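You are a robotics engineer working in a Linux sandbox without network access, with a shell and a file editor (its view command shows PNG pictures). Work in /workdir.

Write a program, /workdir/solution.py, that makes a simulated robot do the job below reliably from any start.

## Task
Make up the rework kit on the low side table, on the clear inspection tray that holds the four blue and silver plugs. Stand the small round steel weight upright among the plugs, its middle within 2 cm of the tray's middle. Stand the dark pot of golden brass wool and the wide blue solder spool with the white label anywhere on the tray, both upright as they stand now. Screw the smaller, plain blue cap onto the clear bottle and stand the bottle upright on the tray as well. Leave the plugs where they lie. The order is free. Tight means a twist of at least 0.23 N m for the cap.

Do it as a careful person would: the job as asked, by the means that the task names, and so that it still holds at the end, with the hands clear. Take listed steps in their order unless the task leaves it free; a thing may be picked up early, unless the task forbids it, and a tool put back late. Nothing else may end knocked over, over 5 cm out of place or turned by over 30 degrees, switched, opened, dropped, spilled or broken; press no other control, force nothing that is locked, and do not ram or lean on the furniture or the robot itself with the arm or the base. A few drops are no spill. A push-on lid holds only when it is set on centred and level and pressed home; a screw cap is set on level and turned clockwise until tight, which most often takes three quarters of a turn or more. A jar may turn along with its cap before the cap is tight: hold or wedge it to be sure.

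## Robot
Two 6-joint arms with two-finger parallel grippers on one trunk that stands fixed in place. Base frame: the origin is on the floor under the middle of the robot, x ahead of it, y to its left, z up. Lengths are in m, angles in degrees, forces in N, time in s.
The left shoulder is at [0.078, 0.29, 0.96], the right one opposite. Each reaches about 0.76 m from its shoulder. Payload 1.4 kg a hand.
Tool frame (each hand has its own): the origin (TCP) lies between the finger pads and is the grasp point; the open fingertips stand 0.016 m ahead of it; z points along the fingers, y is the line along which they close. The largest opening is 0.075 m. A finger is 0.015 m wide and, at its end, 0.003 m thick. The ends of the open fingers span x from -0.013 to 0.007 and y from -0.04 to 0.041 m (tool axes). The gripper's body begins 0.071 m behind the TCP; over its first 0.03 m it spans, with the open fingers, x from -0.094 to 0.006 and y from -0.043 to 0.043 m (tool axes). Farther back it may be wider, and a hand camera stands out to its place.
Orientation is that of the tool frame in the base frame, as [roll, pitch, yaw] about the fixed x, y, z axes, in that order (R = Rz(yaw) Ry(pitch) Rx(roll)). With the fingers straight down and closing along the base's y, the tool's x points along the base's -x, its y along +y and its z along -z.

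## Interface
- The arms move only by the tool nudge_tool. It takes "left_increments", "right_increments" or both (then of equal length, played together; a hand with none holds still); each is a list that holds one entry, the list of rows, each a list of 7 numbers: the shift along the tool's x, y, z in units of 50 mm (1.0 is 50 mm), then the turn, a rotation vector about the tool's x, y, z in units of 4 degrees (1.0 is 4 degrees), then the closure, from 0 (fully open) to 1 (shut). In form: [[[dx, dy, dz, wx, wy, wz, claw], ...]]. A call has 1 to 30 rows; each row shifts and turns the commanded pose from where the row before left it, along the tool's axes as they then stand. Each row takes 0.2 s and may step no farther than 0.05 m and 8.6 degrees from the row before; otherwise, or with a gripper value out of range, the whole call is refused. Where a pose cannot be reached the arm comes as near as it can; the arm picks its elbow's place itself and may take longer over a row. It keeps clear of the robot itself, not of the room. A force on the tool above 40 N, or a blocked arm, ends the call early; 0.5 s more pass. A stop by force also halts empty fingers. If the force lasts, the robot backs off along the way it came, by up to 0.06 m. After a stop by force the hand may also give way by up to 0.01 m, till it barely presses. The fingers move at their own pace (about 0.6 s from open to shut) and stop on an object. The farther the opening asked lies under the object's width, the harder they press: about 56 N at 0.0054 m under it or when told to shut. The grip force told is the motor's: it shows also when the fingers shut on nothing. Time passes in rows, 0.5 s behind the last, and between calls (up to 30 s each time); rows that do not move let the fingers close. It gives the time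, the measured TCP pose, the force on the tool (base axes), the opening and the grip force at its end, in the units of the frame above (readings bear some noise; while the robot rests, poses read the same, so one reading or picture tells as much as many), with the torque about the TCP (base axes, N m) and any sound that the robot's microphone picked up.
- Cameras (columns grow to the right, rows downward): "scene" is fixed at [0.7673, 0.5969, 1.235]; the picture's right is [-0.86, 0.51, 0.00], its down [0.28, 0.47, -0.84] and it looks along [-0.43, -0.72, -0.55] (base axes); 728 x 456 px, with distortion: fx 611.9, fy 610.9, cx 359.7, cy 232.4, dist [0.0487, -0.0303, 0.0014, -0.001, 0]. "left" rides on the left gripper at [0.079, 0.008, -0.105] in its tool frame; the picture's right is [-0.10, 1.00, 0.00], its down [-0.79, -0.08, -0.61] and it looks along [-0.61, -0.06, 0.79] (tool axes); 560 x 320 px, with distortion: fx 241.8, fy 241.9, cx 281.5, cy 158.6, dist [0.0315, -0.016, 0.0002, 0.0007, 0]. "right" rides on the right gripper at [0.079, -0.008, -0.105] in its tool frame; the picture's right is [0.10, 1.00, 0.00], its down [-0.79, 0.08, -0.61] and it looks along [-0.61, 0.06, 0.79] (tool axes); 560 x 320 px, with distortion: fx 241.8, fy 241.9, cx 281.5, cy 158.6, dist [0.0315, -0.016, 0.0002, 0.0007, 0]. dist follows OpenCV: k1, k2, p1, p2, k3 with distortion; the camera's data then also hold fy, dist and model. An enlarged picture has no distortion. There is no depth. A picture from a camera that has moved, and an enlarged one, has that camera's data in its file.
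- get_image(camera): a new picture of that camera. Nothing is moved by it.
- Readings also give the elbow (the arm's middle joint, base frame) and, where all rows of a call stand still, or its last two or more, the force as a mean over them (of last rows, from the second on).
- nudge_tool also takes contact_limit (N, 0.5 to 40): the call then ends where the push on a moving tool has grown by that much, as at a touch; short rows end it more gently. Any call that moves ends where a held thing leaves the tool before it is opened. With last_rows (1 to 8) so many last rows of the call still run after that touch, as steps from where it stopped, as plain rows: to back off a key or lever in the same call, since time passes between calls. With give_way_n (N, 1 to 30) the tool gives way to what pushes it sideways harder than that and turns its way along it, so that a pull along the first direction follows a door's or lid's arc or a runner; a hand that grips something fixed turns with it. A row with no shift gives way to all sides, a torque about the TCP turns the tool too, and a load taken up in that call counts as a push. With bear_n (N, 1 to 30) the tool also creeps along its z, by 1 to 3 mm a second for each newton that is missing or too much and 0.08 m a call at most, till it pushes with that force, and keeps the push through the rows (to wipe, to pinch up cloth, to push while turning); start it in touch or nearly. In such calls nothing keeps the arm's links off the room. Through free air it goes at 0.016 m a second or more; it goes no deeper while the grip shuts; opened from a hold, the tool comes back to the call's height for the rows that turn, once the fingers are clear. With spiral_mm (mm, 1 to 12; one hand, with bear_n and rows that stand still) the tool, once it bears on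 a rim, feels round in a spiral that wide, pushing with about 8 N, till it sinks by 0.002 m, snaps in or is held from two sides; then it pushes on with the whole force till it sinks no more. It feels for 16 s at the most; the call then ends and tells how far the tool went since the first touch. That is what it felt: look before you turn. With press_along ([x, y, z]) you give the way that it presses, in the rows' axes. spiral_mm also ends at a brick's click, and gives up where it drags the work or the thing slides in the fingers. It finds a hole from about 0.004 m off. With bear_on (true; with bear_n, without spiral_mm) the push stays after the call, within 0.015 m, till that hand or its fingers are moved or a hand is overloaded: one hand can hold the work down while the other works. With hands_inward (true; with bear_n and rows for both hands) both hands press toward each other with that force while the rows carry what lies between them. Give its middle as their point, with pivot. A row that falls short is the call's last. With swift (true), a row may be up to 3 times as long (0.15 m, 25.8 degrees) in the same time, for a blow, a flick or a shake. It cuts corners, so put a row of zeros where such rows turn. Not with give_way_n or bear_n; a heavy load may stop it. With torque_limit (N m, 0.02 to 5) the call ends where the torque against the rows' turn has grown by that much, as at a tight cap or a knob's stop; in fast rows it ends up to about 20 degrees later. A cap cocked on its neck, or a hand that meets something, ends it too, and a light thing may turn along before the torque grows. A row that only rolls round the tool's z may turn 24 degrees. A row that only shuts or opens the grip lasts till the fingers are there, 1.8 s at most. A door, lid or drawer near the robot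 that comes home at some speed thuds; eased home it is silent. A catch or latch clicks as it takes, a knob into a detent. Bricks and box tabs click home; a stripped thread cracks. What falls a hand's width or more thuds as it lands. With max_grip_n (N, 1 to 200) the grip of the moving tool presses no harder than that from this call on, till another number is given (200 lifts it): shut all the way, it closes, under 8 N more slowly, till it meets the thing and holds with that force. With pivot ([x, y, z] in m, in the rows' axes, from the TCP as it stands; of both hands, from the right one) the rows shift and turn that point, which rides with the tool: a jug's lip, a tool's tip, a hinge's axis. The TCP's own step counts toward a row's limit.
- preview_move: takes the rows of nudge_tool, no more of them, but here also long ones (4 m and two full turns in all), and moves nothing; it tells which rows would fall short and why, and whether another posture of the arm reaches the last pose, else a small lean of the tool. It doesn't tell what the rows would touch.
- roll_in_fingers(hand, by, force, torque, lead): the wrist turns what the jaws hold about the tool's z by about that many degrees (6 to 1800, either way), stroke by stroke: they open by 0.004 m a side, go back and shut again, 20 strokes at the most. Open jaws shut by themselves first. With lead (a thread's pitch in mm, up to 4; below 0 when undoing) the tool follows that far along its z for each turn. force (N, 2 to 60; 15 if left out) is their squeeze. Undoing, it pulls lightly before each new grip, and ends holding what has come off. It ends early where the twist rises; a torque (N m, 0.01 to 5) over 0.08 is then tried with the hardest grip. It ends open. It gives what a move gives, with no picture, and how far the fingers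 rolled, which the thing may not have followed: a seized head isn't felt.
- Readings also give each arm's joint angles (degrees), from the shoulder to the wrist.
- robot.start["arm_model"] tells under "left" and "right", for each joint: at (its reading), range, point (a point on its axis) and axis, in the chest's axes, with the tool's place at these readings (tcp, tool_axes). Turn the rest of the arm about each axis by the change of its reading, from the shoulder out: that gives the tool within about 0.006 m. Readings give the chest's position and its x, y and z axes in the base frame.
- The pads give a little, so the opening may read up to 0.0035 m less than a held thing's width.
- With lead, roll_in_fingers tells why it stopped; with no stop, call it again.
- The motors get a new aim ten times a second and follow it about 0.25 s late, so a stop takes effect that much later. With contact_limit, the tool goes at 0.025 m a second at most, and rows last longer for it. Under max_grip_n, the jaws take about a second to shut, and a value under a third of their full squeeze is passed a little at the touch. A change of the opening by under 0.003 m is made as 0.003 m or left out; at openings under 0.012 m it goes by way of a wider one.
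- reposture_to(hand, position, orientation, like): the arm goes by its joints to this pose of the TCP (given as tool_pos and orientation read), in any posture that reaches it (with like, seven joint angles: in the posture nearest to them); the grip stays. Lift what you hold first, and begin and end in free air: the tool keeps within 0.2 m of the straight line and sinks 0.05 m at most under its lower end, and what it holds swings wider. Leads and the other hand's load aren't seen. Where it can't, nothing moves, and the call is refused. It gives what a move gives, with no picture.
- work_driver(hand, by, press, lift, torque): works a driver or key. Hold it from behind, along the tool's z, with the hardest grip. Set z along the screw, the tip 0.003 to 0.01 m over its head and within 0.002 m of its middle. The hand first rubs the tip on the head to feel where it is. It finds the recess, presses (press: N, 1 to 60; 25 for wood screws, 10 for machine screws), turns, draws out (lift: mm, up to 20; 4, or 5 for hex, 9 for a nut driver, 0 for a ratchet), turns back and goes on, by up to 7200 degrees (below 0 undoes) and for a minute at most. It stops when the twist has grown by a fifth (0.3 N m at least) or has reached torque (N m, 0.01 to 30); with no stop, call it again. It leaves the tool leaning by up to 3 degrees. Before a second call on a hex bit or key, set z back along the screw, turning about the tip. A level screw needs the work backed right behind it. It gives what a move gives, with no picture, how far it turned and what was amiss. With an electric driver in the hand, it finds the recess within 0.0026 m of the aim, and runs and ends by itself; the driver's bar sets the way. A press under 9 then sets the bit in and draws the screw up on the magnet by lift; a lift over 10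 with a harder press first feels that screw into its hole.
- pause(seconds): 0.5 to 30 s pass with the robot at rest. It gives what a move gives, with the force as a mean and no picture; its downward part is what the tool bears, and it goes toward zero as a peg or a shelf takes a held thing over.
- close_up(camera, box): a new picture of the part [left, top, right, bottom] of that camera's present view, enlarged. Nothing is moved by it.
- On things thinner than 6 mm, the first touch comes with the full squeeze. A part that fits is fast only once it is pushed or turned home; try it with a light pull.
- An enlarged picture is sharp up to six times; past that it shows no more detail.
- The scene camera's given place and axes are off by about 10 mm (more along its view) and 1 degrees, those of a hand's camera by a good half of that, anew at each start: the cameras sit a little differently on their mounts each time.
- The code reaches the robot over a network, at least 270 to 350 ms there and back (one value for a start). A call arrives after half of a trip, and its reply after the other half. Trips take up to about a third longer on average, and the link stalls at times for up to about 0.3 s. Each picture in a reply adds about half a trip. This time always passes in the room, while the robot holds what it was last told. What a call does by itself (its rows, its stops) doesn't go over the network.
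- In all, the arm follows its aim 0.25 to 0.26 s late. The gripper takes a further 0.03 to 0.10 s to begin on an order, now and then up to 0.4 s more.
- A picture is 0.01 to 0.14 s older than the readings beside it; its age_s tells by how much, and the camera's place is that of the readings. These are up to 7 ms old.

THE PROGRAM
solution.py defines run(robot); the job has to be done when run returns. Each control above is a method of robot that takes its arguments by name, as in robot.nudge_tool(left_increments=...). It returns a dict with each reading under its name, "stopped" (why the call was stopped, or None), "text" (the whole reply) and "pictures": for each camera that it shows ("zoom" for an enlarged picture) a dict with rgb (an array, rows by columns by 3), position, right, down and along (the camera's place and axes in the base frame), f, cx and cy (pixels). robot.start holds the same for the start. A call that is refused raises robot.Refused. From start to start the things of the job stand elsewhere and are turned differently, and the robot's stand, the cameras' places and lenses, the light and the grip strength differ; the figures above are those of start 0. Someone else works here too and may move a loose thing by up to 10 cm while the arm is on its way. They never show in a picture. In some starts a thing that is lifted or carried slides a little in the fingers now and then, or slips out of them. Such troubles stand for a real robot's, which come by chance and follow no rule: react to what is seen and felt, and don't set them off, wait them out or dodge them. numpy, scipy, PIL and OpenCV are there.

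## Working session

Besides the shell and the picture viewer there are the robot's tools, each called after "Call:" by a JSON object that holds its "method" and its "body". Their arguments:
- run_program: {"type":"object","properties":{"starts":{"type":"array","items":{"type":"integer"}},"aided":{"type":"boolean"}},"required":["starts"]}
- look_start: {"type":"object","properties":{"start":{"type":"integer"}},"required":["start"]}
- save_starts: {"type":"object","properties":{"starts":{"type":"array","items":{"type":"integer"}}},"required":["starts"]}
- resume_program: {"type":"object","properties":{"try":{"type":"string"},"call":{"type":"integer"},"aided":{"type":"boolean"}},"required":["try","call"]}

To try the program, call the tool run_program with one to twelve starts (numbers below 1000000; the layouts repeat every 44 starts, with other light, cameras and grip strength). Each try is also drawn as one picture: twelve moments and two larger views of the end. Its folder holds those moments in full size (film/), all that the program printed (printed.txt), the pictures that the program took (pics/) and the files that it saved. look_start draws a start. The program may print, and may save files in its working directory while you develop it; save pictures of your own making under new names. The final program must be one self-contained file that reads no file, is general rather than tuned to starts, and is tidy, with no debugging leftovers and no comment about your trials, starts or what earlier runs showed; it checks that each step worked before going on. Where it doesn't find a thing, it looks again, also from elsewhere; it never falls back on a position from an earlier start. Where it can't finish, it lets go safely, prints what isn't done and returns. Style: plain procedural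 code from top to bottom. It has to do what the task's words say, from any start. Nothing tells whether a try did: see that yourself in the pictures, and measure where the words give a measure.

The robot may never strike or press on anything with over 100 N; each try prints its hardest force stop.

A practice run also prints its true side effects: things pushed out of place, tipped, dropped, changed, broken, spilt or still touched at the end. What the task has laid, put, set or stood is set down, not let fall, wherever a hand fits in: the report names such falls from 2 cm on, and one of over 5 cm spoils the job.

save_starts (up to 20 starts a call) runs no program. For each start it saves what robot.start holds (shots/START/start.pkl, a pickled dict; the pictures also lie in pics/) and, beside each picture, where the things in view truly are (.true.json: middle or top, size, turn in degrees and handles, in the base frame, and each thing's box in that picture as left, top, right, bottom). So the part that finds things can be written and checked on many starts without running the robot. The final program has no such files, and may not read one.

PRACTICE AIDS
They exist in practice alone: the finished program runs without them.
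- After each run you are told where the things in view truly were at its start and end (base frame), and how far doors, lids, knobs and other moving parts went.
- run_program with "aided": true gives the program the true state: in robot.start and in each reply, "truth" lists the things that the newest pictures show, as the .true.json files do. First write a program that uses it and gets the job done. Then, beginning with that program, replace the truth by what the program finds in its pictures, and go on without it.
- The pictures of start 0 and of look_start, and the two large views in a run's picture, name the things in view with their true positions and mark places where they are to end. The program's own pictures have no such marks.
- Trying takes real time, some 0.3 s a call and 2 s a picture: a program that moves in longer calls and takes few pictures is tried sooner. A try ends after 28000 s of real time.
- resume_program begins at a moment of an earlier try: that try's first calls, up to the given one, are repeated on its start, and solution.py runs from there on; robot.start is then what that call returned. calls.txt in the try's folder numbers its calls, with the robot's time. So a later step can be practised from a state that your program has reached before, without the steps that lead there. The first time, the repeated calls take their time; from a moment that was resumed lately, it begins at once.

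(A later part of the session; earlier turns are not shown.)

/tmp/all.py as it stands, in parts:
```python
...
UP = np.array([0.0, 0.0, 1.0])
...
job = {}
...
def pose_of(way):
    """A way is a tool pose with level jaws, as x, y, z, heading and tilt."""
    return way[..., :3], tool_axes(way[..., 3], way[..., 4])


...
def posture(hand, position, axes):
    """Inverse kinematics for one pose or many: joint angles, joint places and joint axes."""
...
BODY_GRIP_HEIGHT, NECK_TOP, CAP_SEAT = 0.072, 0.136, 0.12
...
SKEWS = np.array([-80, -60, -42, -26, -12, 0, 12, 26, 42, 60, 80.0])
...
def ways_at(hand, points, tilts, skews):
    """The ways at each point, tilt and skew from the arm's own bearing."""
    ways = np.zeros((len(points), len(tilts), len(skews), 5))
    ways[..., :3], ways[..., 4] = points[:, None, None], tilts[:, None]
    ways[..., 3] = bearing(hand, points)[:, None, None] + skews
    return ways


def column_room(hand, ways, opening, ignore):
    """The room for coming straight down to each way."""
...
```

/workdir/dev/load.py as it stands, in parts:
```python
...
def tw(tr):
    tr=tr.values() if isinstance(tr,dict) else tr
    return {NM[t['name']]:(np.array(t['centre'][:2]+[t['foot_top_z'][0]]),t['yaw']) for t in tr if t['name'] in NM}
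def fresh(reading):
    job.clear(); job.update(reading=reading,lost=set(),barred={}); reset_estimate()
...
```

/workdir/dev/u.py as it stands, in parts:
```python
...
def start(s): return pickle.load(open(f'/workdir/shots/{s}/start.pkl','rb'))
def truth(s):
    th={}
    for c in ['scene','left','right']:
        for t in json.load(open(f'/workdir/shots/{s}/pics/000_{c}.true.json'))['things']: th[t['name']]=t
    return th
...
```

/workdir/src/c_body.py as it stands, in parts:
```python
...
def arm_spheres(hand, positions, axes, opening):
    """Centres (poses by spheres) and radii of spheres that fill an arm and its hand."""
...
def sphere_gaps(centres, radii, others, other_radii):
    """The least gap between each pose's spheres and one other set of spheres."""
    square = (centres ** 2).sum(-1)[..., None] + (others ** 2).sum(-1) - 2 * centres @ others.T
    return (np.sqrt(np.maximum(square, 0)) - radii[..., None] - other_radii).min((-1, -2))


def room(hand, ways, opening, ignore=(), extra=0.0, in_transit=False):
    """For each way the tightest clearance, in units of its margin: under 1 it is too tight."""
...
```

```bash
cd /workdir; cat src/e_move.py src/f_look.py; cat dev/dbg.py dev/load.py dev/p1.py dev/build.sh
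```

```text
# ----------------------------------------------------------------------------------------------
# Moving
# ----------------------------------------------------------------------------------------------
LOST_MOTION = np.array([0.38, 1.15, 0.45, 0.45, 0.45, 0.45])
JOINT_GRAIN = np.array([0.06, 0.08, 0.12, 0.2, 0.2, 0.3])


def order(control, **arguments):
    """Gives the robot an order and keeps the readings that come back."""
    job["reading"] = getattr(job["robot"], control)(**arguments)
    return job["reading"]


def rows_between(start, end, claw, step):
    shift, spin = end[0] - start[0], turn_vector(start[1].T @ end[1])
    count = int(np.ceil(max(np.linalg.norm(shift) / step, np.linalg.norm(spin) / (4 * step), 1)))
    return [[*map(float, shift @ start[1] @ turn(spin * i / count) / count / 0.05),
             *map(float, np.degrees(spin) / count / 4), claw] for i in range(count)]


def aims_for(hand, poses):
    """Poses to ask of the motors for these true ones: a joint that turns back first loses some way."""
    angles, lean, aims = posture(hand, *read_pose(hand))[0], job["lean"][hand], []
    first_lean = lean
    for pose in poses:
        position, axes = motor_pose(hand, *pose)
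        new_angles, places, directions = posture(hand, position, axes)
        change, angles = new_angles - angles, new_angles
        half = LOST_MOTION / 2 * [1, 0.4 + 1.3 * np.linalg.norm((position - ARM_BASE[hand])[:2]), 1, 1, 1, 1]
        lean = np.where(abs(change) > JOINT_GRAIN, np.sign(change) * half, np.clip(lean + change, -half, half))
        more = np.radians(np.where(abs(change) > JOINT_GRAIN, lean - first_lean, 0))[:, None] * directions
        aims.append((position + np.cross(more, position - places).sum(0), turn(more.sum(0)) @ axes))
    job["lean"][hand] = lean
    return aims


def move(hand, poses, step=0.025, **options):
    """Takes the tool through these true poses. Returns why it was stopped, if it was."""
    aims = [read_pose(hand)] + aims_for(hand, poses)
    rows = [row for pair in zip(aims, aims[1:]) for row in rows_between(*pair, job["claw"][hand], step)]
    for first in range(0, len(rows), 30):
        stopped = order("nudge_tool", **{hand + "_increments": [rows[first:first + 30]]}, **options)["stopped"]
        if stopped:
            job["lean"][hand] = np.zeros(6)
            return stopped
    return None


def pose_gap(hand, pose):
    position, axes = true_pose(hand)
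    return pose[0] - position, np.degrees(np.linalg.norm(turn_vector(pose[1] @ axes.T)))


def settle(hand, pose, within=0.001, tries=6):
    """Corrects for the joints' friction and sag till the tool is at this pose."""
    for _ in range(tries):
        gap, angle = pose_gap(hand, pose)
        if np.linalg.norm(gap) < within and angle < 700 * within:
            return True
        if move(hand, [pose]):
            break
    return False


def grip(hand, opening, **options):
    """Sets the jaws and returns the opening that they reach."""
    job["claw"][hand] = float(np.clip(1 - opening / FULL_OPENING, 0, 1))
    rows = [[0.0] * 6 + [job["claw"][hand]]] * 2
    return order("nudge_tool", **{hand + "_increments": [rows]}, **options)[hand + "_grip_width"]


# ----------------------------------------------------------------------------------------------
# Looking
# ----------------------------------------------------------------------------------------------
# The least score at which a thing counts as seen where it was, and as found somewhere else.
SEEN_SCORE = {"cap": 0.5, "spool": 0.5, "pot": 0.55, "weight": 0.27, "bottle": 0.27, "capped bottle": 0.5,
              "tray": 0.3}
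FOUND_SCORE = {"cap": 0.68, "spool": 0.62, "pot": 0.72, "weight": 0.42, "bottle": 0.42, "capped bottle": 0.68,
               "tray": 0.45}


def search_tray(views, centre, reach):
    """The tray's best pose: its four blue plugs suggest poses, and its rim and ribs decide."""
    positions, step = grid(centre, reach, 0.006), np.radians(4)
    yaws, suggested = np.arange(0, np.pi, step), []
    plugs = np.array([(x, y + d, PLUG_TOP - 0.006) for x, y in PLUG_PLACES for d in (-0.01, 0.01)])
    around = np.array([(x + d, y, PLUG_TOP - 0.006) for x, y in PLUG_PLACES for d in (-0.03, 0.03)])
    for view in views:
        pose = camera_pose(view)
        blue = (view["planes"][..., BLUE] > 0.25 * view["planes"][..., GREY] + 8) & (view["covered"] == 0)
        blur = 0.006 * view["f"] / np.linalg.norm(centre - pose[0])
        blue = np.minimum(cv2.GaussianBlur(blue.astype(np.float32), (0, 0), blur), 0.3)
        scores = np.array([[sample(blue, project(view, positions[:, None] + points @ turn(UP * yaw).T, pose)[0]).sum(1)
                            for points in (plugs, around)] for yaw in yaws])
        scores = scores[:, 0] - scores[:, 1]
        for _ in range(12):
            k, i = np.unravel_index(scores.argmax(), scores.shape)
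            suggested.append((positions[i], yaws[k]))
            scores[np.ix_(abs(np.sin(yaws - yaws[k])) < 0.2, np.linalg.norm(positions - positions[i], axis=1) < 0.025)] = -9
    best = (-1.0, centre, 0.0)
    for position, yaw in suggested:
        near = grid(position, 0.012, 0.004)
        for angle in yaw + np.radians([-6, -3, 0, 3, 6]):
            scores = joint_scores(views, "tray", near, turn(UP * angle), 0.005)
            best = max(best, (scores.max(), near[scores.argmax()], angle), key=lambda found: found[0])
    return best


def search_machine(views):
    """The machine's best pose: dark spots on a pale ground suggest its knob, and its outline decides."""
    positions, suggested = grid(np.array([0.65, -0.1, 0.0]), 0.55, 0.005), []
    for view in views:
        pixels, depth = project(view, positions + KNOB_HEIGHT * UP)
        grey = cv2.GaussianBlur(view["planes"][..., GREY] * (view["covered"] == 0), (0, 0), 1.0)
        around = level(np.arange(8) * np.pi / 4)[:, :2] * (0.034 * view["f"] / np.maximum(depth, 0.2))[:, None, None]
        around = sample(grey, pixels[:, None] + around)
        scores = (2 * around.min(1) - around.max(1) - sample(grey, pixels)) * (~is_covered(view, pixels) & (depth > 0.2))
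        for _ in range(6):
            suggested.append(positions[scores.argmax()])
            scores[np.linalg.norm(positions - suggested[-1], axis=1) < 0.04] = -999
    rough = []
    for position in suggested:
        facing = np.arctan2(position[1], position[0] - 0.4)
        for yaw in facing + np.radians(np.arange(-75, 76, 5)):
            near = grid(position, 0.02, 0.01)
            scores = joint_scores(views, "machine", near, turn(UP * yaw), 0.015)
            rough.append((scores.max(), near[scores.argmax()], yaw))
    best = (-1.0, positions[0], 0.0)
    for _, position, rough_yaw in sorted(rough, key=lambda found: -found[0])[:5]:
        for yaw in rough_yaw + np.radians(np.arange(-4, 4.1, 1.0)):
            near = grid(position, 0.016, 0.004)
            scores = joint_scores(views, "machine", near, turn(UP * yaw), 0.008)
            best = max(best, (scores.max(), near[scores.argmax()], yaw), key=lambda found: found[0])
    return best


def frame_box(camera, points, margin):
    """The part of a camera's view, in its pixels, that holds these points with a margin (m)."""
    view = dict(job["lens"][camera])
    if camera != "scene":
        position, axes = view["tool"] = read_pose(camera)
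        view["place"], view["axes"] = position + axes @ view["place"], axes @ view["axes"]
    pixels, depths = project(view, np.array(points))
    pad = margin * view["f"] / np.maximum(depths, 0.05)[:, None]
    size = np.array(view["size"], float)
    low, high = np.clip((pixels - pad).min(0), 0, size), np.clip((pixels + pad).max(0), 0, size)
    half = size / 2 * np.clip(((high - low) / size).max(), 0.2, 1)
    middle = np.clip((low + high) / 2, half, size - half)
    return [int(round(value)) for value in np.r_[middle - half, middle + half]]


def note_lenses(start):
    """Keeps each camera's lens, and its place in the base frame or on its tool."""
    job["lens"] = {}
    for camera, picture in start["pictures"].items():
        view = make_view(camera, picture)
        lens = {key: view[key] for key in ("camera", "f", "centre", "place", "axes")}
        if camera != "scene":
            position, axes = view["tool"]
            lens["place"], lens["axes"] = (view["place"] - position) @ axes, axes.T @ view["axes"]
        job["lens"][camera] = dict(lens, size=picture["rgb"].shape[1::-1])


def take(camera, points=None, margin=0.04):
    """A new view from a camera: all of it, or enlarged around some points."""
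    box = [0, 0, *job["lens"][camera]["size"]] if points is None else frame_box(camera, points, margin)
    return make_view(camera, job["robot"].close_up(camera=camera, box=box)["pictures"]["zoom"])


def where_seen(view, name, reach=0.009):
    """Score, share in sight and position of the best match close to a thing's estimate."""
    positions = grid(place_of(name), reach, 0.0015)
    scores, shares = match(view, name, positions, axes_of(name), 0.002)
    best = scores.argmax()
    return scores[best], shares[best], positions[best]


def absorb(view):
    """Updates the estimate from a view. Returns the things that it shows where they should be."""
    start, fresh_covered = job["state"].copy(), view["covered"].copy()
    fingers = [] if view["camera"] == "scene" else ["fingers"]
    if fingers and job["cover"].diagonal()[SLOT[view["camera"] + " mount"]][:3].max() > 0.002 ** 2:
        align(view, fingers)
        refine(view, fingers, start)
        start, fingers = job["state"].copy(), []
    view["covered"], view["fields"] = fresh_covered, {}
    cover_robot(view)
    align(view, standing())
    seen, eye = [], camera_pose(view)[0]
    for name in standing():
        score, share, position = where_seen(view, name)
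        sideways = np.linalg.norm(np.cross(position - place_of(name), unit(position - eye)))
        if score > SEEN_SCORE[name] * min(share / 0.6, 1) and share > 0.25 and sideways < 0.005:
            seen.append(name)
    if seen:
        refine(view, seen + fingers, start)
    else:
        job["state"] = start
    return seen


def look_over_table():
    """Finds the tray and the things from the scene camera's and the hands' present views."""
    middle = np.array([0.52, 0.0, TABLE_TOP])
    views = job["first views"]
    scene = views[0]
    cover_robot(scene)
    score, position, yaw = search_tray([scene], middle + [0.08, 0, 0], 0.27)
    if score > SEEN_SCORE["tray"]:
        put("tray", position, turn(UP * yaw))
    for name in ("spool", "pot", "cap"):
        score, position = search([scene], name, middle, 0.36, 0.004)
        if score > SEEN_SCORE[name]:
            put(name, position)
    for view in views:
        absorb(view)


# ---- development only ----
import pickle, time
np.set_printoptions(linewidth=200, suppress=True, precision=1)
NM={'test weight':'weight','brass wool pot':'pot','solder spool':'spool','brine bottle':'bottle','cap':'cap','parts tray':'tray'}
LOG=[]; TRUTH={}
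class Spy:
    def __init__(self, robot):
        self.robot=robot; self.start=robot.start; self.Refused=robot.Refused; self.n=0; self.note(robot.start)
    def note(self, r):
        for t in r.get('truth') or []:
            if t['name'] in NM: TRUTH[NM[t['name']]]=dict(t,n=self.n)
    def __getattr__(self, name):
        def f(**k):
            r=getattr(self.robot,name)(**k); self.n+=1; self.note(r)
            return r
        return f
def foot(name):
    t=TRUTH[name]; return np.array(t['centre'][:2]+[t['centre'][2]-t['size'][2]/2])
def errs():
    return ' '.join('%s%s'%(n[:3],(place_of(n)-foot(n.split()[-1]))*1e3) for n in THINGS if n in job['known'] and n.split()[-1] in TRUTH)
def tell(*names):
    for n in names:
        t=TRUTH[n]; print('   true',n,t['centre'],'yaw',t['yaw'],'tilt',t['tilt'],'age',job['robot'].n-t['n'],{k:v for k,v in t.items() if k not in('name','centre','yaw','tilt','n','size','box','foot_top_z')})
def state(hand,tag=''):
    r=job['reading']; p,R=true_pose(hand)
    print('#%d'%job['robot'].n,tag,hand,'tcp',p*1e3,'F',r[hand+'_contact_force'],'M',r[hand+'_moment'],'w',r[hand+'_grip_width'],r[hand+'_grasp_force'],'stop',r['stopped'])
def begin(robot):
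    job.clear(); job.update(robot=Spy(robot),reading=robot.start,lost=set(),barred={},lean={h:np.zeros(6) for h in HANDS},claw={h:0.0 for h in HANDS}); reset_estimate()
def aided_start(robot):
    begin(robot); note_lenses(robot.start)
    for n in TRUTH:
        put(n,foot(n),turn(UP*np.radians(TRUTH[n]['yaw'])) if n=='tray' else np.eye(3),[.0005,.0005,.0003,.002,.002,.005])
    for c in('scene','left','right'): absorb(make_view(c,robot.start['pictures'][c]))
def xlook(h,pts=None,m=0.05):
    loosen(h+' play',SPREADS[h+' play']); v=take(h,pts,m); s=absorb(v); return s
def vsettle(h,pose,within=.0008):
    out=[]
    for i in range(7):
        g,a=pose_gap(h,pose); out.append(str(g*1e3))
        if np.linalg.norm(g)<within: break
        move(h,[pose])
    print('  settle',*out)
import glob,types,sys,pickle,json,numpy as np,cv2,time
np.set_printoptions(linewidth=200,suppress=True,precision=2)
src=''.join(open(f).read() for f in sorted(glob.glob('/workdir/src/[a-y]_*.py')))
open('/tmp/all.py','w').write(src)
exec(compile(src,'/tmp/all.py','exec'))
from u import start,truth
NM={'test weight':'weight','brass wool pot':'pot','solder spool':'spool','brine bottle':'bottle','cap':'cap','parts tray':'tray'}
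def tw(tr):
    tr=tr.values() if isinstance(tr,dict) else tr
    return {NM[t['name']]:(np.array(t['centre'][:2]+[t['foot_top_z'][0]]),t['yaw']) for t in tr if t['name'] in NM}
def fresh(reading):
    job.clear(); job.update(reading=reading,lost=set(),barred={}); reset_estimate()
def draw(view,names,k=1):
    im=np.clip(view['colour'],0,255).astype(np.uint8); im[view['covered']>0]//=2; im[view['covered']>0,0]+=30
    im=cv2.resize(im,None,fx=k,fy=k,interpolation=cv2.INTER_CUBIC)
    if not names: return im
    rows,pixels,normals,scale,depth,slopes,owner=predict(view,names)
    if not len(rows): return im
    off,ok=edge_offsets(view,rows,pixels,normals,scale,2)
    for q,o,g in zip(pixels,off,ok): cv2.circle(im,np.round((q+.5)*k-.5).astype(int).tolist(),1,(0,255,0) if abs(o)<1.2 and g else (255,0,0),-1)
    return im
def sheet(ims,cols,path='/tmp/a.png',k=1):
    h=max(i.shape[0] for i in ims); w=max(i.shape[1] for i in ims); W=np.zeros((h*((len(ims)+cols-1)//cols),w*cols,3),np.uint8)
    for j,i in enumerate(ims): W[j//cols*h:j//cols*h+i.shape[0],j%cols*w:j%cols*w+i.shape[1]]=i
    cv2.imwrite(path,cv2.resize(W,None,fx=k,fy=k,interpolation=cv2.INTER_AREA)[:,:,::-1])
from load import *
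D={d['s']:d['M'] for d in pickle.load(open('/tmp/m1.pkl','rb'))}
REELS={1:(735,85),2:(735,85),14:(735,85),15:(685,130),17:(685,235),19:(635,85),20:(534,144),21:(635,80),25:(785,135),27:(785,135),29:(735,80),31:(735,80),32:(735,190),33:(635,85),37:(790,335),43:(785,135),4:(635,30),9:(635,30),23:(537,85),28:(537,85),30:(635,30)}
def setpose(h,way):
    p,R=motor_pose(h,*pose_of(way)); job['reading'][h+'_tool_pos']=p; job['reading'][h+'_orientation']=Rotation.from_matrix(R).as_euler('xyz',degrees=True)
def go(h,way):
    r=plan_route(h,way); setpose(h,way); return '' if r is not None else ' NOROUTE(%s)'%h
def carry(name,goals,costs,ignore=()):
    out=''
    for k in range(3):
        plan=plan_carry(name,goals,costs,ignore)
        if plan is None: return out+' %s:NONE'%name
        h,a,b,g=plan; o=other_hand(h); out+=go(o,parking_way(o)); job['reading'][h+'_grip_width']=opening_for(name)
        ra=column_room(h,a[None],opening_for(name),(name,))[0]; rb=column_room(h,b[None],opening_for(name),(name,*ignore))[0]
        out+=go(h,raised(a,HOVER)); setpose(h,a); p=place_of(name); job['held'][name]=h; put(name,p); setpose(h,raised(a,HOVER)); job['reading'][h+'_grip_width']=GRIPS[name][1]
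        out+=go(h,raised(b,HOVER)); setpose(h,b); p=place_of(name); del job['held'][name]; put(name,p); setpose(h,raised(b,HOVER))
        out+=' %s%s:%s%d(%.1f,%.1f)'%(name[:2] if name!='capped bottle' else 'CB','*' if g is None else '',h[0],a[4],ra,rb)
        if g is not None: return out
    return out+' LOOP'
for s in (range(int(sys.argv[1]),44,2) if len(sys.argv)==2 else map(int,sys.argv[2:])):
    d=start(s); T=tw(truth(s)); fresh({k:v for k,v in d.items() if k!='pictures'}); t=time.time()
    for n,(p,yaw) in T.items(): put(n,p,turn(UP*np.radians(yaw)) if n=='tray' else np.eye(3))
    job['table points']=[T[n][0] for n in T]
    R=turn(UP*(np.radians(T['cap'][1])+np.pi)); reel=D[s][0] if D[s] else np.r_[REELS[s],0]/1e3
    job['machine']=(reel-R@(REEL*[1,1,0]),R); out=''
    for n in('weight','spool','pot'):
        sp,c=tray_spots(n); out+=carry(n,on_tray(sp),c)
    m=max(plan_hold(place_of('bottle'),h)[0] for h in HANDS)
    if m<2.0:
        sp,c=capping_spots(); out+=' [%d]'%len(sp)
        if len(sp): out+=carry('bottle',sp,c)
    out+=carry('cap',(place_of('bottle')+CAP_SEAT*UP)[None],np.zeros(1),('bottle',))
    put('capped bottle',place_of('bottle')); job['known']-={'cap','bottle'}
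    (m,hold,a,b),h=max(((plan_hold(place_of('capped bottle'),h),h) for h in HANDS),key=lambda x:x[0][0])
    if hold is None: out+=' NOHOLD'
    else:
        o=other_hand(h); out+=' cap-%s %.1f t%d sk%d %d..%d'%(h[0],m,hold[4],hold[3]-bearing(o,hold),a[3]-bearing(h,a),b[3]-bearing(h,b))
        job['reading'][o+'_grip_width']=.075
        out+=go(h,parking_way(h))+go(o,raised(hold,HOVER+.03)); setpose(o,hold); out+=go(h,raised(a,.04))+go(h,parking_way(h)); setpose(o,raised(hold,HOVER+.03))
    sp,c=tray_spots('capped bottle'); out+=carry('capped bottle',on_tray(sp),c)
    print(s,out,'%.0fs'%(time.time()-t),flush=True)
#!/bin/bash
cd /workdir; cat src/[a-y]_*.py dev/dbg.py "$@" > solution.py; python -c "import ast;ast.parse(open('solution.py').read())"; wc -l solution.py
```

View /workdir/start0/pics/000_scene.png

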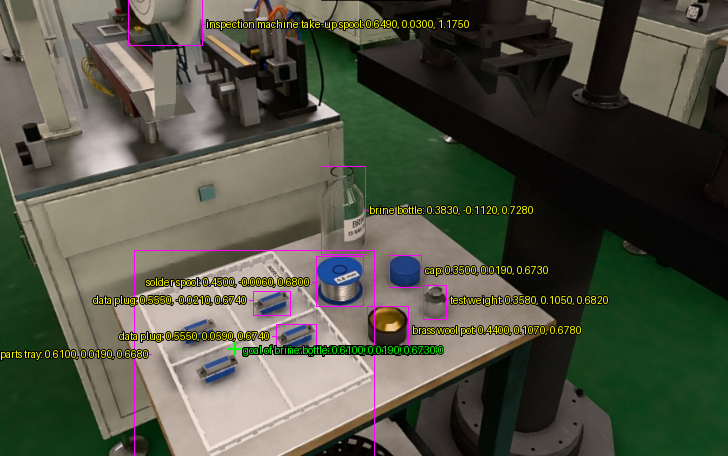

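```bash
cd /workdir; git add src dev/*.py dev/*.sh >/dev/null 2>&1; git commit -qm "pieces" ; ls /tmp/m1.pkl; cat dev/u.py dev/x2.py; cat dev/t2.py dev/t4.py | head -80
```

```text
/tmp/m1.pkl
import json,pickle,numpy as np,cv2
def start(s): return pickle.load(open(f'/workdir/shots/{s}/start.pkl','rb'))
def truth(s):
    th={}
    for c in ['scene','left','right']:
        for t in json.load(open(f'/workdir/shots/{s}/pics/000_{c}.true.json'))['things']: th[t['name']]=t
    return th
def proj(p,X):
    R=np.array([p['right'],p['down'],p['along']]); c=(np.asarray(X)-p['position'])@R.T
    x=c[...,0]/c[...,2]; y=c[...,1]/c[...,2]
    if 'dist' in p:
        k1,k2,p1,p2,k3=p['dist']; r=x*x+y*y; g=1+k1*r+k2*r*r
        x,y=x*g+2*p1*x*y+p2*(r+2*x*x), y*g+p1*(r+2*y*y)+2*p2*x*y
    return np.stack([p['f']*x+p['cx'],p.get('fy',p['f'])*y+p['cy']],-1)
def shot(tag=''):
    job['robot'].close_up(camera='scene',box=[280,120,420,260]); c,b=TRUTH['cap'],TRUTH['bottle']
    r=job['reading']
    print(tag,'cap',c['centre'],c['yaw'],c['tilt'],'bot',b['centre'][:2],b['yaw'],b['tilt'],'| tcp',r['right_tool_pos'],r['right_joint angles'][-1],'F',r['right_contact_force'],'M',r['right_moment'][2],r['stopped'])
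def run(robot):
    begin(robot)
    order('nudge_tool',right_increments=[[[0]*6+[1]]*3],bear_n=10,spiral_mm=4); shot('spiral'); print(job['reading']['text'][-400:])
    for s in range(5):
        for k in range(3):
            order('nudge_tool',right_increments=[[[0,0,0,0,0,1.25,1]]*6],bear_n=25,max_grip_n=45); shot()
        order('nudge_tool',right_increments=[[[0]*6+[1]]*2],bear_n=2); shot('ease')
        order('nudge_tool',right_increments=[[[0]*6+[.1]]*2])
        order('nudge_tool',right_increments=[[[0,0,0,0,0,-3.75,.1]]*6]); shot('back')
        order('nudge_tool',right_increments=[[[0]*6+[1]]*2]); shot('shut')
from load import *
ims=[];M=[]
for s in range(0,44,1):
    d=start(s); T=tw(truth(s)); fresh(d); t=time.time()
    V=job['first views']=[make_view(c,d['pictures'][c]) for c in('scene','left','right')]
    look_over_table(); out=[]
    for n in ['tray','spool','cap','pot']:
        out.append('%s %3.0f'%(n[:2],np.linalg.norm(place_of(n)-T[n][0])*1e3) if n in job['known'] else n+' NONE')
    out.append('yaw %4.1f'%((np.degrees(job['state'][SLOT['tray']][5])-T['tray'][1]+90)%180-90))
    for n in ['bottle','weight']:
        sc,p=search(V,n,np.array([.5,-.02,TABLE_TOP]),.33,.003); e=np.linalg.norm(p-T[n][0])
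        out.append('%s %.2f %3.0f%s'%(n,sc,e*1e3,'!!' if e>.04 else '  '))
        if e<.04: put(n,p)
    out+=[' '.join('%.2f'%where_seen(v,n)[0] for n in ['tray','spool','cap','pot'])+' |' for v in V]
    M+=[job['state'][SLOT[h+' mount']]*1e3 for h in HANDS]
    print(s,*out,'%.1fs'%(time.time()-t))
    if s in(0,9,36): ims+=[draw(v,standing()+(['fingers'] if v['camera']!='scene' else [])) for v in V[1:]]
print(np.mean(M,0),np.std(M,0))
sheet(ims,2)
from load import *
D={d['s']:d['M'] for d in pickle.load(open('/tmp/m1.pkl','rb'))}
out={}
for s in range(int(sys.argv[1]),44,2):
    d=start(s); T=tw(truth(s)); fresh(d); t=time.time()
    V=job['first views']=[make_view(c,d['pictures'][c]) for c in('scene','left','right')]
    look_over_table(); t=time.time()
    sc,p,yaw=search_machine(V); R=turn(UP*yaw); reel=p+R@REEL
    print(s,'%.2f'%sc,'reel',(reel[:2]*1e3).round(),'err',((reel-D[s][0])[:2]*1e3).round() if D[s] else '?','yaw %.1f'%((np.degrees(yaw)-T['cap'][1])%360-180),[('%.2f/%.1f'%tuple(a[0] for a in match(v,'machine',p[None],R,.008))) for v in V],'%.1fs'%(time.time()-t))bash: git: command not found
```

```bash
cd /workdir; mkdir -p bak; cp -r src bak/src_1830; cd dev; export OMP_NUM_THREADS=1 OPENBLAS_NUM_THREADS=1
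cat > p2.py <<'E'
from load import *
D={d['s']:d['M'] for d in pickle.load(open('/tmp/m1.pkl','rb'))}
for s in range(44):
    T=tw(truth(s)); print(s,' '.join('%s(%d,%d)'%(n[:2],T[n][0][0]*1e3,T[n][0][1]*1e3) for n in('tray','bottle','cap','spool','pot','weight')),'yaw %d'%T['tray'][1],'reel',(D[s][0][:2]*1e3).round() if D[s] else None,'myaw %d'%(T['cap'][1]%360-180))
E
python p2.py; cp /tmp/m1.pkl /workdir/dev/m1.pkl
```

```text
0 tr(610,19) bo(383,-112) ca(350,19) sp(450,-6) po(440,107) we(358,105) yaw 90 reel [635.  30.] myaw -90
1 tr(641,-30) bo(392,-168) ca(381,-30) sp(471,-35) po(476,71) we(350,65) yaw 90 reel None myaw -90
2 tr(653,-30) bo(457,-158) ca(393,-30) sp(483,-41) po(448,98) we(357,89) yaw 90 reel None myaw -90
3 tr(529,229) bo(646,-110) ca(530,-65) sp(618,16) po(465,51) we(382,-69) yaw 173 reel [420. 335.] myaw 0
4 tr(710,-2) bo(428,-142) ca(450,-2) sp(544,54) po(519,144) we(440,131) yaw 90 reel None myaw -90
5 tr(590,87) bo(721,-205) ca(580,-208) sp(601,-116) po(477,-211) we(413,-89) yaw -168 reel [470. -15.] myaw 0
6 tr(634,26) bo(517,-288) ca(450,-158) sp(539,-105) po(450,-59) we(346,-62) yaw 135 reel [463.  11.] myaw -45
7 tr(668,124) bo(650,-158) ca(486,-122) sp(602,-65) po(466,43) we(390,-6) yaw 129 reel [534.  81.] myaw -45
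8 tr(629,14) bo(383,-89) ca(350,30) sp(450,5) po(351,113) we(447,186) yaw 100 reel [635.  80.] myaw -90
9 tr(677,-52) bo(321,-212) ca(366,-80) sp(466,-105) po(500,-23) we(467,72) yaw 85 reel None myaw -90
10 tr(663,-29) bo(334,-111) ca(350,-36) sp(432,-45) po(369,87) we(444,56) yaw 84 reel [635.  30.] myaw -90
11 tr(480,149) bo(614,-105) ca(480,-111) sp(505,-11) po(425,-37) we(321,-157) yaw 180 reel [370. 285.] myaw 0
12 tr(545,221) bo(628,-81) ca(530,-73) sp(555,27) po(386,5) we(397,-90) yaw -164 reel [420. 335.] myaw 0
13 tr(663,54) bo(581,-194) ca(479,-129) sp(545,-71) po(413,-82) we(467,-6) yaw 135 reel [534.  81.] myaw -45
14 tr(618,-30) bo(350,-152) ca(358,-30) sp(458,-55) po(411,52) we(352,137) yaw 90 reel None myaw -90
15 tr(660,-116) bo(393,-200) ca(400,-116) sp(500,-141) po(407,-41) we(440,31) yaw 90 reel None myaw -90
16 tr(665,-80) bo(506,-217) ca(405,-80) sp(506,-71) po(419,16) we(487,25) yaw 90 reel [585.  30.] myaw -90
17 tr(660,22) bo(397,-123) ca(400,22) sp(494,-43) po(490,72) we(434,141) yaw 90 reel None myaw -90
18 tr(530,153) bo(657,-86) ca(530,-107) sp(555,-7) po(455,-158) we(393,-61) yaw 180 reel [420. 335.] myaw 0
19 tr(699,-30) bo(424,-169) ca(439,-30) sp(542,-107) po(472,47) we(553,131) yaw 90 reel None myaw -90
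20 tr(690,23) bo(519,-313) ca(485,-202) sp(540,-134) po(419,-82) we(489,-18) yaw 124 reel None myaw -45
21 tr(669,-59) bo(497,-166) ca(388,-30) sp(366,-109) po(474,-50) we(432,133) yaw 87 reel None myaw -90
22 tr(612,-1) bo(385,-114) ca(350,9) sp(450,-16) po(441,122) we(320,154) yaw 92 reel [635. -20.] myaw -90
23 tr(643,105) bo(539,-164) ca(459,-78) sp(547,-25) po(485,42) we(406,68) yaw 135 reel None myaw -45
24 tr(621,30) bo(510,-240) ca(437,-154) sp(525,-101) po(469,-49) we(332,-103) yaw 135 reel [463. 223.] myaw -45
25 tr(640,2) bo(436,-110) ca(359,20) sp(459,-5) po(422,90) we(392,170) yaw 84 reel None myaw -90
26 tr(610,18) bo(340,-109) ca(350,18) sp(450,-7) po(356,181) we(438,142) yaw 90 reel [635.  30.] myaw -90
27 tr(660,-6) bo(472,-113) ca(373,20) sp(468,-2) po(448,82) we(430,184) yaw 81 reel None myaw -90
28 tr(633,125) bo(592,-155) ca(460,-107) sp(549,-54) po(489,-8) we(400,67) yaw 140 reel None myaw -45
29 tr(617,-30) bo(447,-140) ca(357,-30) sp(457,-55) po(358,54) we(449,70) yaw 90 reel None myaw -90
30 tr(660,-122) bo(455,-259) ca(400,-122) sp(500,-147) po(499,18) we(398,-15) yaw 90 reel None myaw -90
31 tr(669,-17) bo(465,-163) ca(386,-30) sp(486,-55) po(405,45) we(408,124) yaw 80 reel None myaw -90
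32 tr(660,-169) bo(420,-297) ca(400,-169) sp(494,-202) po(467,-116) we(445,-38) yaw 90 reel None myaw -90
33 tr(663,-30) bo(357,-159) ca(403,-30) sp(503,-55) po(499,42) we(430,37) yaw 90 reel None myaw -90
34 tr(660,-23) bo(348,-126) ca(400,-23) sp(490,-51) po(417,101) we(486,149) yaw 90 reel [685. -70.] myaw -90
35 tr(480,161) bo(601,-38) ca(480,-99) sp(505,1) po(354,-24) we(407,-118) yaw 180 reel [370. 285.] myaw 0
36 tr(660,130) bo(489,-6) ca(400,130) sp(500,105) po(376,244) we(487,198) yaw 90 reel [685.  80.] myaw -90
37 tr(674,-15) bo(349,-99) ca(359,20) sp(448,-44) po(466,172) we(529,52) yaw 91 reel None myaw -90
38 tr(660,-75) bo(484,-207) ca(400,-75) sp(481,-83) po(499,30) we(426,88) yaw 90 reel [685. 130.] myaw -90
39 tr(687,-30) bo(510,-179) ca(427,-30) sp(528,-93) po(525,41) we(472,131) yaw 90 reel [635.  80.] myaw -90
40 tr(610,30) bo(400,-81) ca(350,30) sp(450,5) po(451,83) we(406,187) yaw 90 reel [635.  80.] myaw -90
41 tr(658,-80) bo(433,-222) ca(398,-80) sp(500,-52) po(395,15) we(510,56) yaw 90 reel [585.  30.] myaw -90
42 tr(642,-17) bo(321,-136) ca(350,-9) sp(435,-79) po(329,84) we(425,158) yaw 102 reel [635. -20.] myaw -90
43 tr(624,20) bo(389,-105) ca(364,20) sp(452,-7) po(391,177) we(371,106) yaw 90 reel None myaw -90
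```

```bash
cd /workdir/dev; export OMP_NUM_THREADS=1 OPENBLAS_NUM_THREADS=1
cat > p3.py <<'E'
from load import *
s=0
d=start(s); T=tw(truth(s)); fresh({k:v for k,v in d.items() if k!='pictures'})
job['machine']=(np.array([3.,0,0]),np.eye(3))
foot=np.array([.42,-.1,.66]); capper='right'; holder='left'
holds = ways_at(holder, (foot + BODY_GRIP_HEIGHT * UP)[None], np.array([56,60,64,68, 72, 76.0]), SKEWS[2:-2])[0]
print(room(holder,holds,.075)); print(posture(holder,*pose_of(holds[:,3]))[0])
turns = ways_at(capper, (foot + (CAP_SEAT + 0.02) * UP)[None], np.zeros(1), np.arange(110, -111, -20.0))[0, 0]
print(column_room(capper,turns,.065,()))
c,r=arm_spheres(capper,*pose_of(turns),.065)
for t in range(6):
  o,orr=arm_spheres(holder,*pose_of(holds[t,3][None]),.075); print(sphere_gaps(c,r,o[0],orr)*1e3)
print(d['arm_model']['left'])
E
python p3.py
```

```text
[[2.5  2.5  2.5  2.5  2.5  2.5  2.5 ]
 [2.5  2.5  2.5  2.5  2.5  2.5  2.5 ]
 [2.5  2.5  2.5  2.5  2.5  2.5  2.5 ]
 [2.5  2.5  2.5  2.5  2.5  2.5  2.5 ]
 [2.5  2.5  2.5  2.5  2.5  2.5  2.5 ]
 [1.52 1.52 1.52 1.52 1.52 1.52 1.52]]
[[-48.01  53.27 109.07 -38.35  -0.     0.  ]
 [-48.01  54.44 111.73 -46.17  -0.     0.  ]
 [-48.01  56.09 113.84 -53.93  -0.    -0.  ]
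 [-48.01  58.19 115.38 -61.56   0.     0.  ]
 [-48.01  60.69 116.34 -69.03  -0.    -0.  ]
 [-48.01  63.54 116.71 -76.25  -0.     0.  ]]
[1.98 2.5  2.5  2.5  2.5  2.5  2.5  2.5  2.5  2.5  2.5  1.98]
[-28.65 -27.09 -27.71 -23.3  -16.3  -13.14  -9.37 -14.28 -21.24 -45.44 -41.31 -15.  ]
[-21.3  -22.46 -20.65 -16.07 -10.17 -10.3  -15.64 -17.85 -15.69 -32.77 -31.4  -10.55]
[-17.67 -21.02 -17.81 -12.15 -10.1  -13.32 -15.43 -12.49  -6.37 -19.33 -18.48  -5.86]
[-12.34 -14.43 -13.09  -9.58 -12.2  -12.67 -12.79  -4.91  -2.04  -5.87  -5.24  -2.04]
[ -8.88  -9.27  -9.19 -14.17  -8.72  -6.96  -8.11  -0.     2.61   7.54   8.06   1.48]
[ -3.73  -3.12  -2.24 -11.31  -3.75  -1.95  -1.7    5.09   8.28  15.45  14.37   6.48]
{'at': [28.45, 11.08, 0.0, 89.12, 79.64, 90.36, 28.25], 'range': [[-148.0, 173.0], [-88.0, 118.0], [0.0, 0.0], [2.0, 175.0], [-88.0, 88.0], [2.0, 178.0], [-118.0, 118.0]], 'point': [[0.06, 0.3, -0.0409], [0.0776, 0.2905, 0.0], [0.0776, 0.2905, 0.0], [0.1222, 0.2663, 0.2591], [0.3435, 0.1464, 0.2747], [0.3785, 0.1275, 0.2008], [0.3439, 0.1464, 0.1654]], 'axis': [[0.0, 0.0, -1.0], [0.4764, 0.8792, 0.0], [0.0, 0.0, 0.0], [0.4764, 0.8792, 0.0], [0.4764, 0.8792, 0.0], [0.8792, -0.4764, 0.0028], [-0.0054, -0.0043, 1.0]], 'slides': [False, False, False, False, False, False, False], 'tcp': [0.3006, 0.1471, 0.0342], 'tool_axes': [[-1.0, 0.0035, -0.0054], [0.0035, 1.0, 0.0043], [0.0054, 0.0043, -1.0]]}
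```

```bash
cd /workdir/dev; export OMP_NUM_THREADS=1 OPENBLAS_NUM_THREADS=1; (timeout 550 python p1.py 0 > /tmp/p0.txt 2>&1 & timeout 550 python p1.py 1 > /tmp/p1.txt 2>&1; wait); sort -n /tmp/p0.txt /tmp/p1.txt | sed 's/NOROUTE/NR/g'
```

```text
0  we:l40(2.5,2.4) sp:l40(2.5,2.5) po:r46(2.5,2.5) [10] bo:r0(2.5,2.5) ca:r0(2.5,2.5) cap-r 1.9 t76 sk26 -30..-70 CB:l62(2.5,2.5) 6s
1  we:r46(2.5,2.5) NR(right) sp:l57(2.5,2.5) NR(right) po:r46(2.5,2.5) [10] bo:r0(2.5,2.5) ca:r0(2.5,2.5) cap-r 1.9 t76 sk-12 -70..-110 NR(right) NR(right) NR(right) CB:l57(2.5,2.5) 24s
2  we:r46(2.5,2.5) NR(right) sp:l57(2.5,2.5) po:l40(2.5,2.5) [10] NR(right) bo:r0(2.5,2.5) NR(right) ca:l30(2.5,2.5) cap-r 1.9 t76 sk12 -40..-80 NR(right) NR(right) CB:l62(2.5,2.5) 23s
3  we:l46(2.5,2.5) sp:l40(2.5,2.5) po:l30(2.5,2.4) [13] NR(left) bo:r40(2.5,2.5) ca:r30(2.5,2.5) cap-l 1.9 t76 sk-42 60..20 NR(left) NR(left) CB:r62(2.5,2.5) 18s
4  weight:NONE sp:l40(2.5,2.5) po:r52(2.5,1.1) [4] bo:r0(2.5,2.5) ca:l30(2.5,2.5) cap-r 1.9 t76 sk0 -50..-90 CB:l80(2.5,2.5) 6s
5  we:l40(2.5,2.5) sp:r40(2.5,2.5) po:l46(2.5,2.5) [7] bo:r52(2.5,2.5) ca:r30(2.5,2.5) cap-r 1.9 t76 sk26 -20..-60 CB:l70(2.5,2.5) 7s
6  we:l46(2.5,2.5) sp:l52(2.5,2.5) po:l40(2.5,2.5) [1] bo:r30(2.5,2.5) ca:r46(2.5,2.5) cap-r 1.9 t76 sk0 -40..-80 CB:l80(2.5,2.5) 6s
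7  we:l40(2.5,2.5) sp:l52(2.5,2.5) po:l30(2.5,2.5) [2] bo*:r57(1.8,2.5) bo:r52(2.5,2.5) ca:r52(2.5,2.5) cap-r 1.6 t76 sk-12 -70..-110 CB:l80(2.5,2.1) 9s
8  we:l52(2.5,2.5) sp:l30(2.5,2.5) po:l40(2.5,2.5) [19] bo:r0(2.5,2.5) ca:r0(2.5,2.5) cap-r 1.9 t76 sk-12 -70..-110 CB:l80(2.5,2.0) 6s
9  weight:NONE sp:l40(2.5,2.5) po:r52(2.5,1.2) [17] bo:r0(2.5,2.5) ca:r0(2.5,2.5) cap-r 1.9 t76 sk-12 -70..-110 CB:l80(2.5,2.5) 7s
10  we:r52(2.5,1.9) sp:l40(2.5,2.5) po:l52(2.5,1.7) [19] bo:r0(2.5,2.5) ca:l30(2.5,2.5) cap-r 1.9 t76 sk26 -30..-70 CB:l70(2.5,2.5) 7s
11  NR(left) we:r40(2.5,2.5) sp:r15(2.5,2.5) po:r46(2.5,2.5) [7] bo:r30(2.5,2.5) ca:r0(2.5,2.5) cap-r 1.9 t76 sk12 -50..-90 NR(left) NR(left) CB:r40(2.5,2.5) 16s
12  we:l52(2.5,2.5) sp:l30(2.5,2.5) po:l46(2.5,2.5) [5] bo:r40(2.5,2.5) ca:r15(2.4,2.5) cap-r 1.9 t76 sk-12 -70..-110 CB:l70(2.5,2.5) 8s
13  we:l52(2.5,2.5) sp:l40(2.5,2.5) po:l40(2.5,2.5) [1] bo:r30(2.5,2.5) ca:r0(2.5,2.5) cap-r 1.8 t76 sk-12 -70..-110 CB:l80(2.5,1.0) 8s
14  we:r40(2.5,2.5) NR(right) sp:l30(2.5,2.5) NR(right) po:r30(2.5,2.5) [23] bo:r0(2.5,2.5) ca:r0(2.5,2.5) cap-r 1.9 t76 sk12 -50..-90 NR(right) NR(right) NR(right) CB:l46(2.5,2.5) 24s
15  weight:NONE sp:r40(2.5,2.2) pot:NONE [2] bo:r0(2.5,2.4) ca:r0(2.5,2.4) cap-r 1.9 t76 sk26 -20..-60 NR(right) NR(right) NR(right) capped bottle:NONE 14s
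16  weight:NONE sp:l40(2.5,2.5) pot:NONE [0] ca:r52(2.5,1.1) NOHOLD CB:l80(1.7,2.5) 2s
17  NR(right) we:l52(2.5,1.1) sp:l40(2.5,2.5) po:l52(2.5,1.2) [5] bo:l40(2.5,2.5) ca:l0(2.5,2.5) cap-l 1.9 t76 sk-42 50..10 NR(right) capped bottle:NONE 13s
18  we:l15(2.4,2.4) sp:l30(2.5,2.5) po:l30(2.4,2.5) [5] bo:r46(2.5,2.5) ca:r30(2.5,2.5) cap-r 1.9 t76 sk26 -30..-70 CB:r40(2.5,2.5) 8s
19  weight:NONE sp:l40(2.5,2.5) pot:NONE [3] bo:r0(2.5,2.5) ca:r0(2.5,2.5) cap-r 1.9 t76 sk0 -50..-90 CB:l80(2.5,2.4) 5s
20  weight:NONE sp:r52(2.5,2.5) po:l46(2.5,2.4) [3] bo:r15(2.5,2.5) ca:r30(2.5,2.5) cap-r 1.9 t76 sk12 -40..-80 capped bottle:NONE 6s
21  weight:NONE sp:l46(2.5,2.5) pot:NONE [2] bo:l46(2.5,2.5) ca:r40(2.5,2.5) cap-l 1.9 t76 sk-26 70..30 CB:l80(2.5,1.8) 5s
22  we:r40(2.5,2.4) sp:l46(2.5,2.5) po:r40(2.5,2.5) [14] bo:r0(2.5,2.5) ca:r0(2.5,2.5) cap-r 1.9 t76 sk26 -30..-70 CB:l52(2.5,2.5) 6s
23  we:l46(2.5,2.4) sp:l40(2.5,2.5) po:l30(2.5,2.5) [0] ca:r30(2.5,2.5) NOHOLD CB:l80(2.5,2.5) 4s
24  weight:NONE sp:l46(2.5,2.5) pot:NONE [0] ca:r40(2.5,2.5) NOHOLD capped bottle:NONE 4s
25  we:r46(2.5,2.5) NR(right) sp:l46(2.5,2.5) po:l30(2.5,2.5) [21] bo:r0(2.5,2.5) NR(right) ca:l30(2.5,2.5) cap-r 1.9 t76 sk12 -40..-80 NR(right) NR(right) CB:l52(2.5,2.5) 23s
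26  we:l40(2.4,2.4) sp:l40(2.5,2.5) po:r46(2.5,2.5) [18] bo:r0(2.5,2.5) ca:r0(2.5,2.5) cap-r 1.9 t76 sk26 -30..-70 CB:l62(2.5,2.5) 7s
27  we:l52(2.5,2.5) NR(right) sp:r30(2.4,2.5) NR(right) po:l40(2.5,2.4) [16] bo:l30(2.5,2.5) NR(right) ca:r30(2.5,2.5) cap-l 1.9 t76 sk-26 70..30 NR(right) CB:l62(2.5,2.5) 22s
28  we:l52(2.5,2.5) sp:l40(2.5,2.5) po:l30(2.5,2.5) [0] ca:r40(2.5,2.5) NOHOLD CB:l80(2.5,2.5) 5s
29  NR(right) we:l46(2.5,2.5) sp:l40(2.5,2.5) NR(right) po:r30(2.5,2.5) [10] bo:r0(2.5,2.5) NR(right) ca:l30(2.5,2.5) cap-r 1.9 t76 sk12 -40..-80 NR(right) NR(right) CB:l46(2.5,2.5) 22s
30  weight:NONE sp:l46(2.5,2.5) pot:NONE [3] bo:r40(2.5,2.5) ca:l46(2.5,2.5) cap-r 1.9 t76 sk-26 -70..-110 CB:l80(2.5,1.5) 5s
31  we:r52(2.5,2.5) sp:r40(2.5,2.5) NR(right) po:l46(2.5,2.3) [15] NR(right) bo:r0(2.5,2.5) NR(right) ca:l30(2.5,2.5) cap-r 1.9 t76 sk12 -40..-80 NR(right) NR(right) CB:l80(2.5,2.5) 22s
32  weight:NONE spool:NONE po:l52(2.5,2.5) [0] cap:NONE NOHOLD capped bottle:NONE 2s
33  weight:NONE sp:l40(2.5,2.5) po:l52(2.5,1.3) [10] bo:r0(2.5,2.5) ca:r0(2.5,2.5) cap-r 1.9 t76 sk-11 -70..-110 CB:l80(2.5,2.5) 5s
34  we:l52(2.5,2.3) sp:l57(2.5,2.4) po:l40(2.5,2.5) [13] bo:r0(2.5,2.5) ca:r0(2.5,2.5) cap-r 1.9 t76 sk26 -30..-70 CB:l57(2.5,2.5) 6s
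35  NR(left) we:r40(2.5,2.5) sp:r46(2.5,2.5) NR(left) po:l30(2.5,2.5) [4] NR(left) bo:r40(2.5,2.5) ca:r0(2.2,2.5) cap-r 1.9 t76 sk42 -20..-60 NR(left) NR(left) CB:r46(2.5,2.5) 22s
36  NR(right) we:l40(2.5,2.5) sp:l40(2.5,2.5) po:l30(2.5,2.5) [9] bo:l30(2.5,2.5) ca:l0(2.5,2.5) cap-l 1.9 t76 sk0 90..50 NR(right) NR(right) CB:l46(2.5,2.3) 16s
37  weight:NONE sp:l40(1.6,2.5) pot:NONE [3] bo*:l52(1.3,2.5) bo:l46(2.5,2.5) NR(right) ca:r30(2.5,2.5) cap-l 1.9 t76 sk-26 70..30 NR(right) CB:l62(2.5,1.6) 16s
38  weight:NONE sp:r46(2.5,2.5) pot:NONE [2] NR(right) bo:l52(2.5,2.5) ca:l40(2.5,2.5) cap-r 1.9 t76 sk-12 -60..-100 NR(right) NR(right) CB:l80(2.5,1.1) 15s
39  weight:NONE sp:l40(2.1,2.1) pot:NONE [0] ca:l52(2.5,2.5) NOHOLD CB:l80(2.5,2.5) 3s
40  we:l46(2.5,2.5) sp:l46(2.5,2.5) po:l30(2.5,2.5) [9] bo:r0(2.5,2.5) ca:r0(2.5,2.5) cap-r 1.9 t76 sk-12 -70..-110 CB:l70(2.5,2.5) 6s
41  weight:NONE sp:l40(2.5,2.5) pot:NONE [0] ca:l46(2.5,2.5) NOHOLD CB:l80(2.5,2.5) 3s
42  we:l52(2.5,2.5) sp:l30(2.5,2.5) po:r46(2.5,2.5) [28] bo:r0(2.5,2.5) ca:r0(2.5,2.5) cap-r 1.9 t76 sk12 -50..-90 CB:l57(2.5,2.5) 8s
43  we:r46(2.5,2.5) NR(right) sp:l40(2.5,2.5) po:l30(2.5,2.5) [19] bo:r0(2.5,2.5) ca:r0(2.5,2.5) cap-r 1.9 t76 sk-12 -70..-110 NR(right) NR(right) CB:l46(2.5,2.5) 22s
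```

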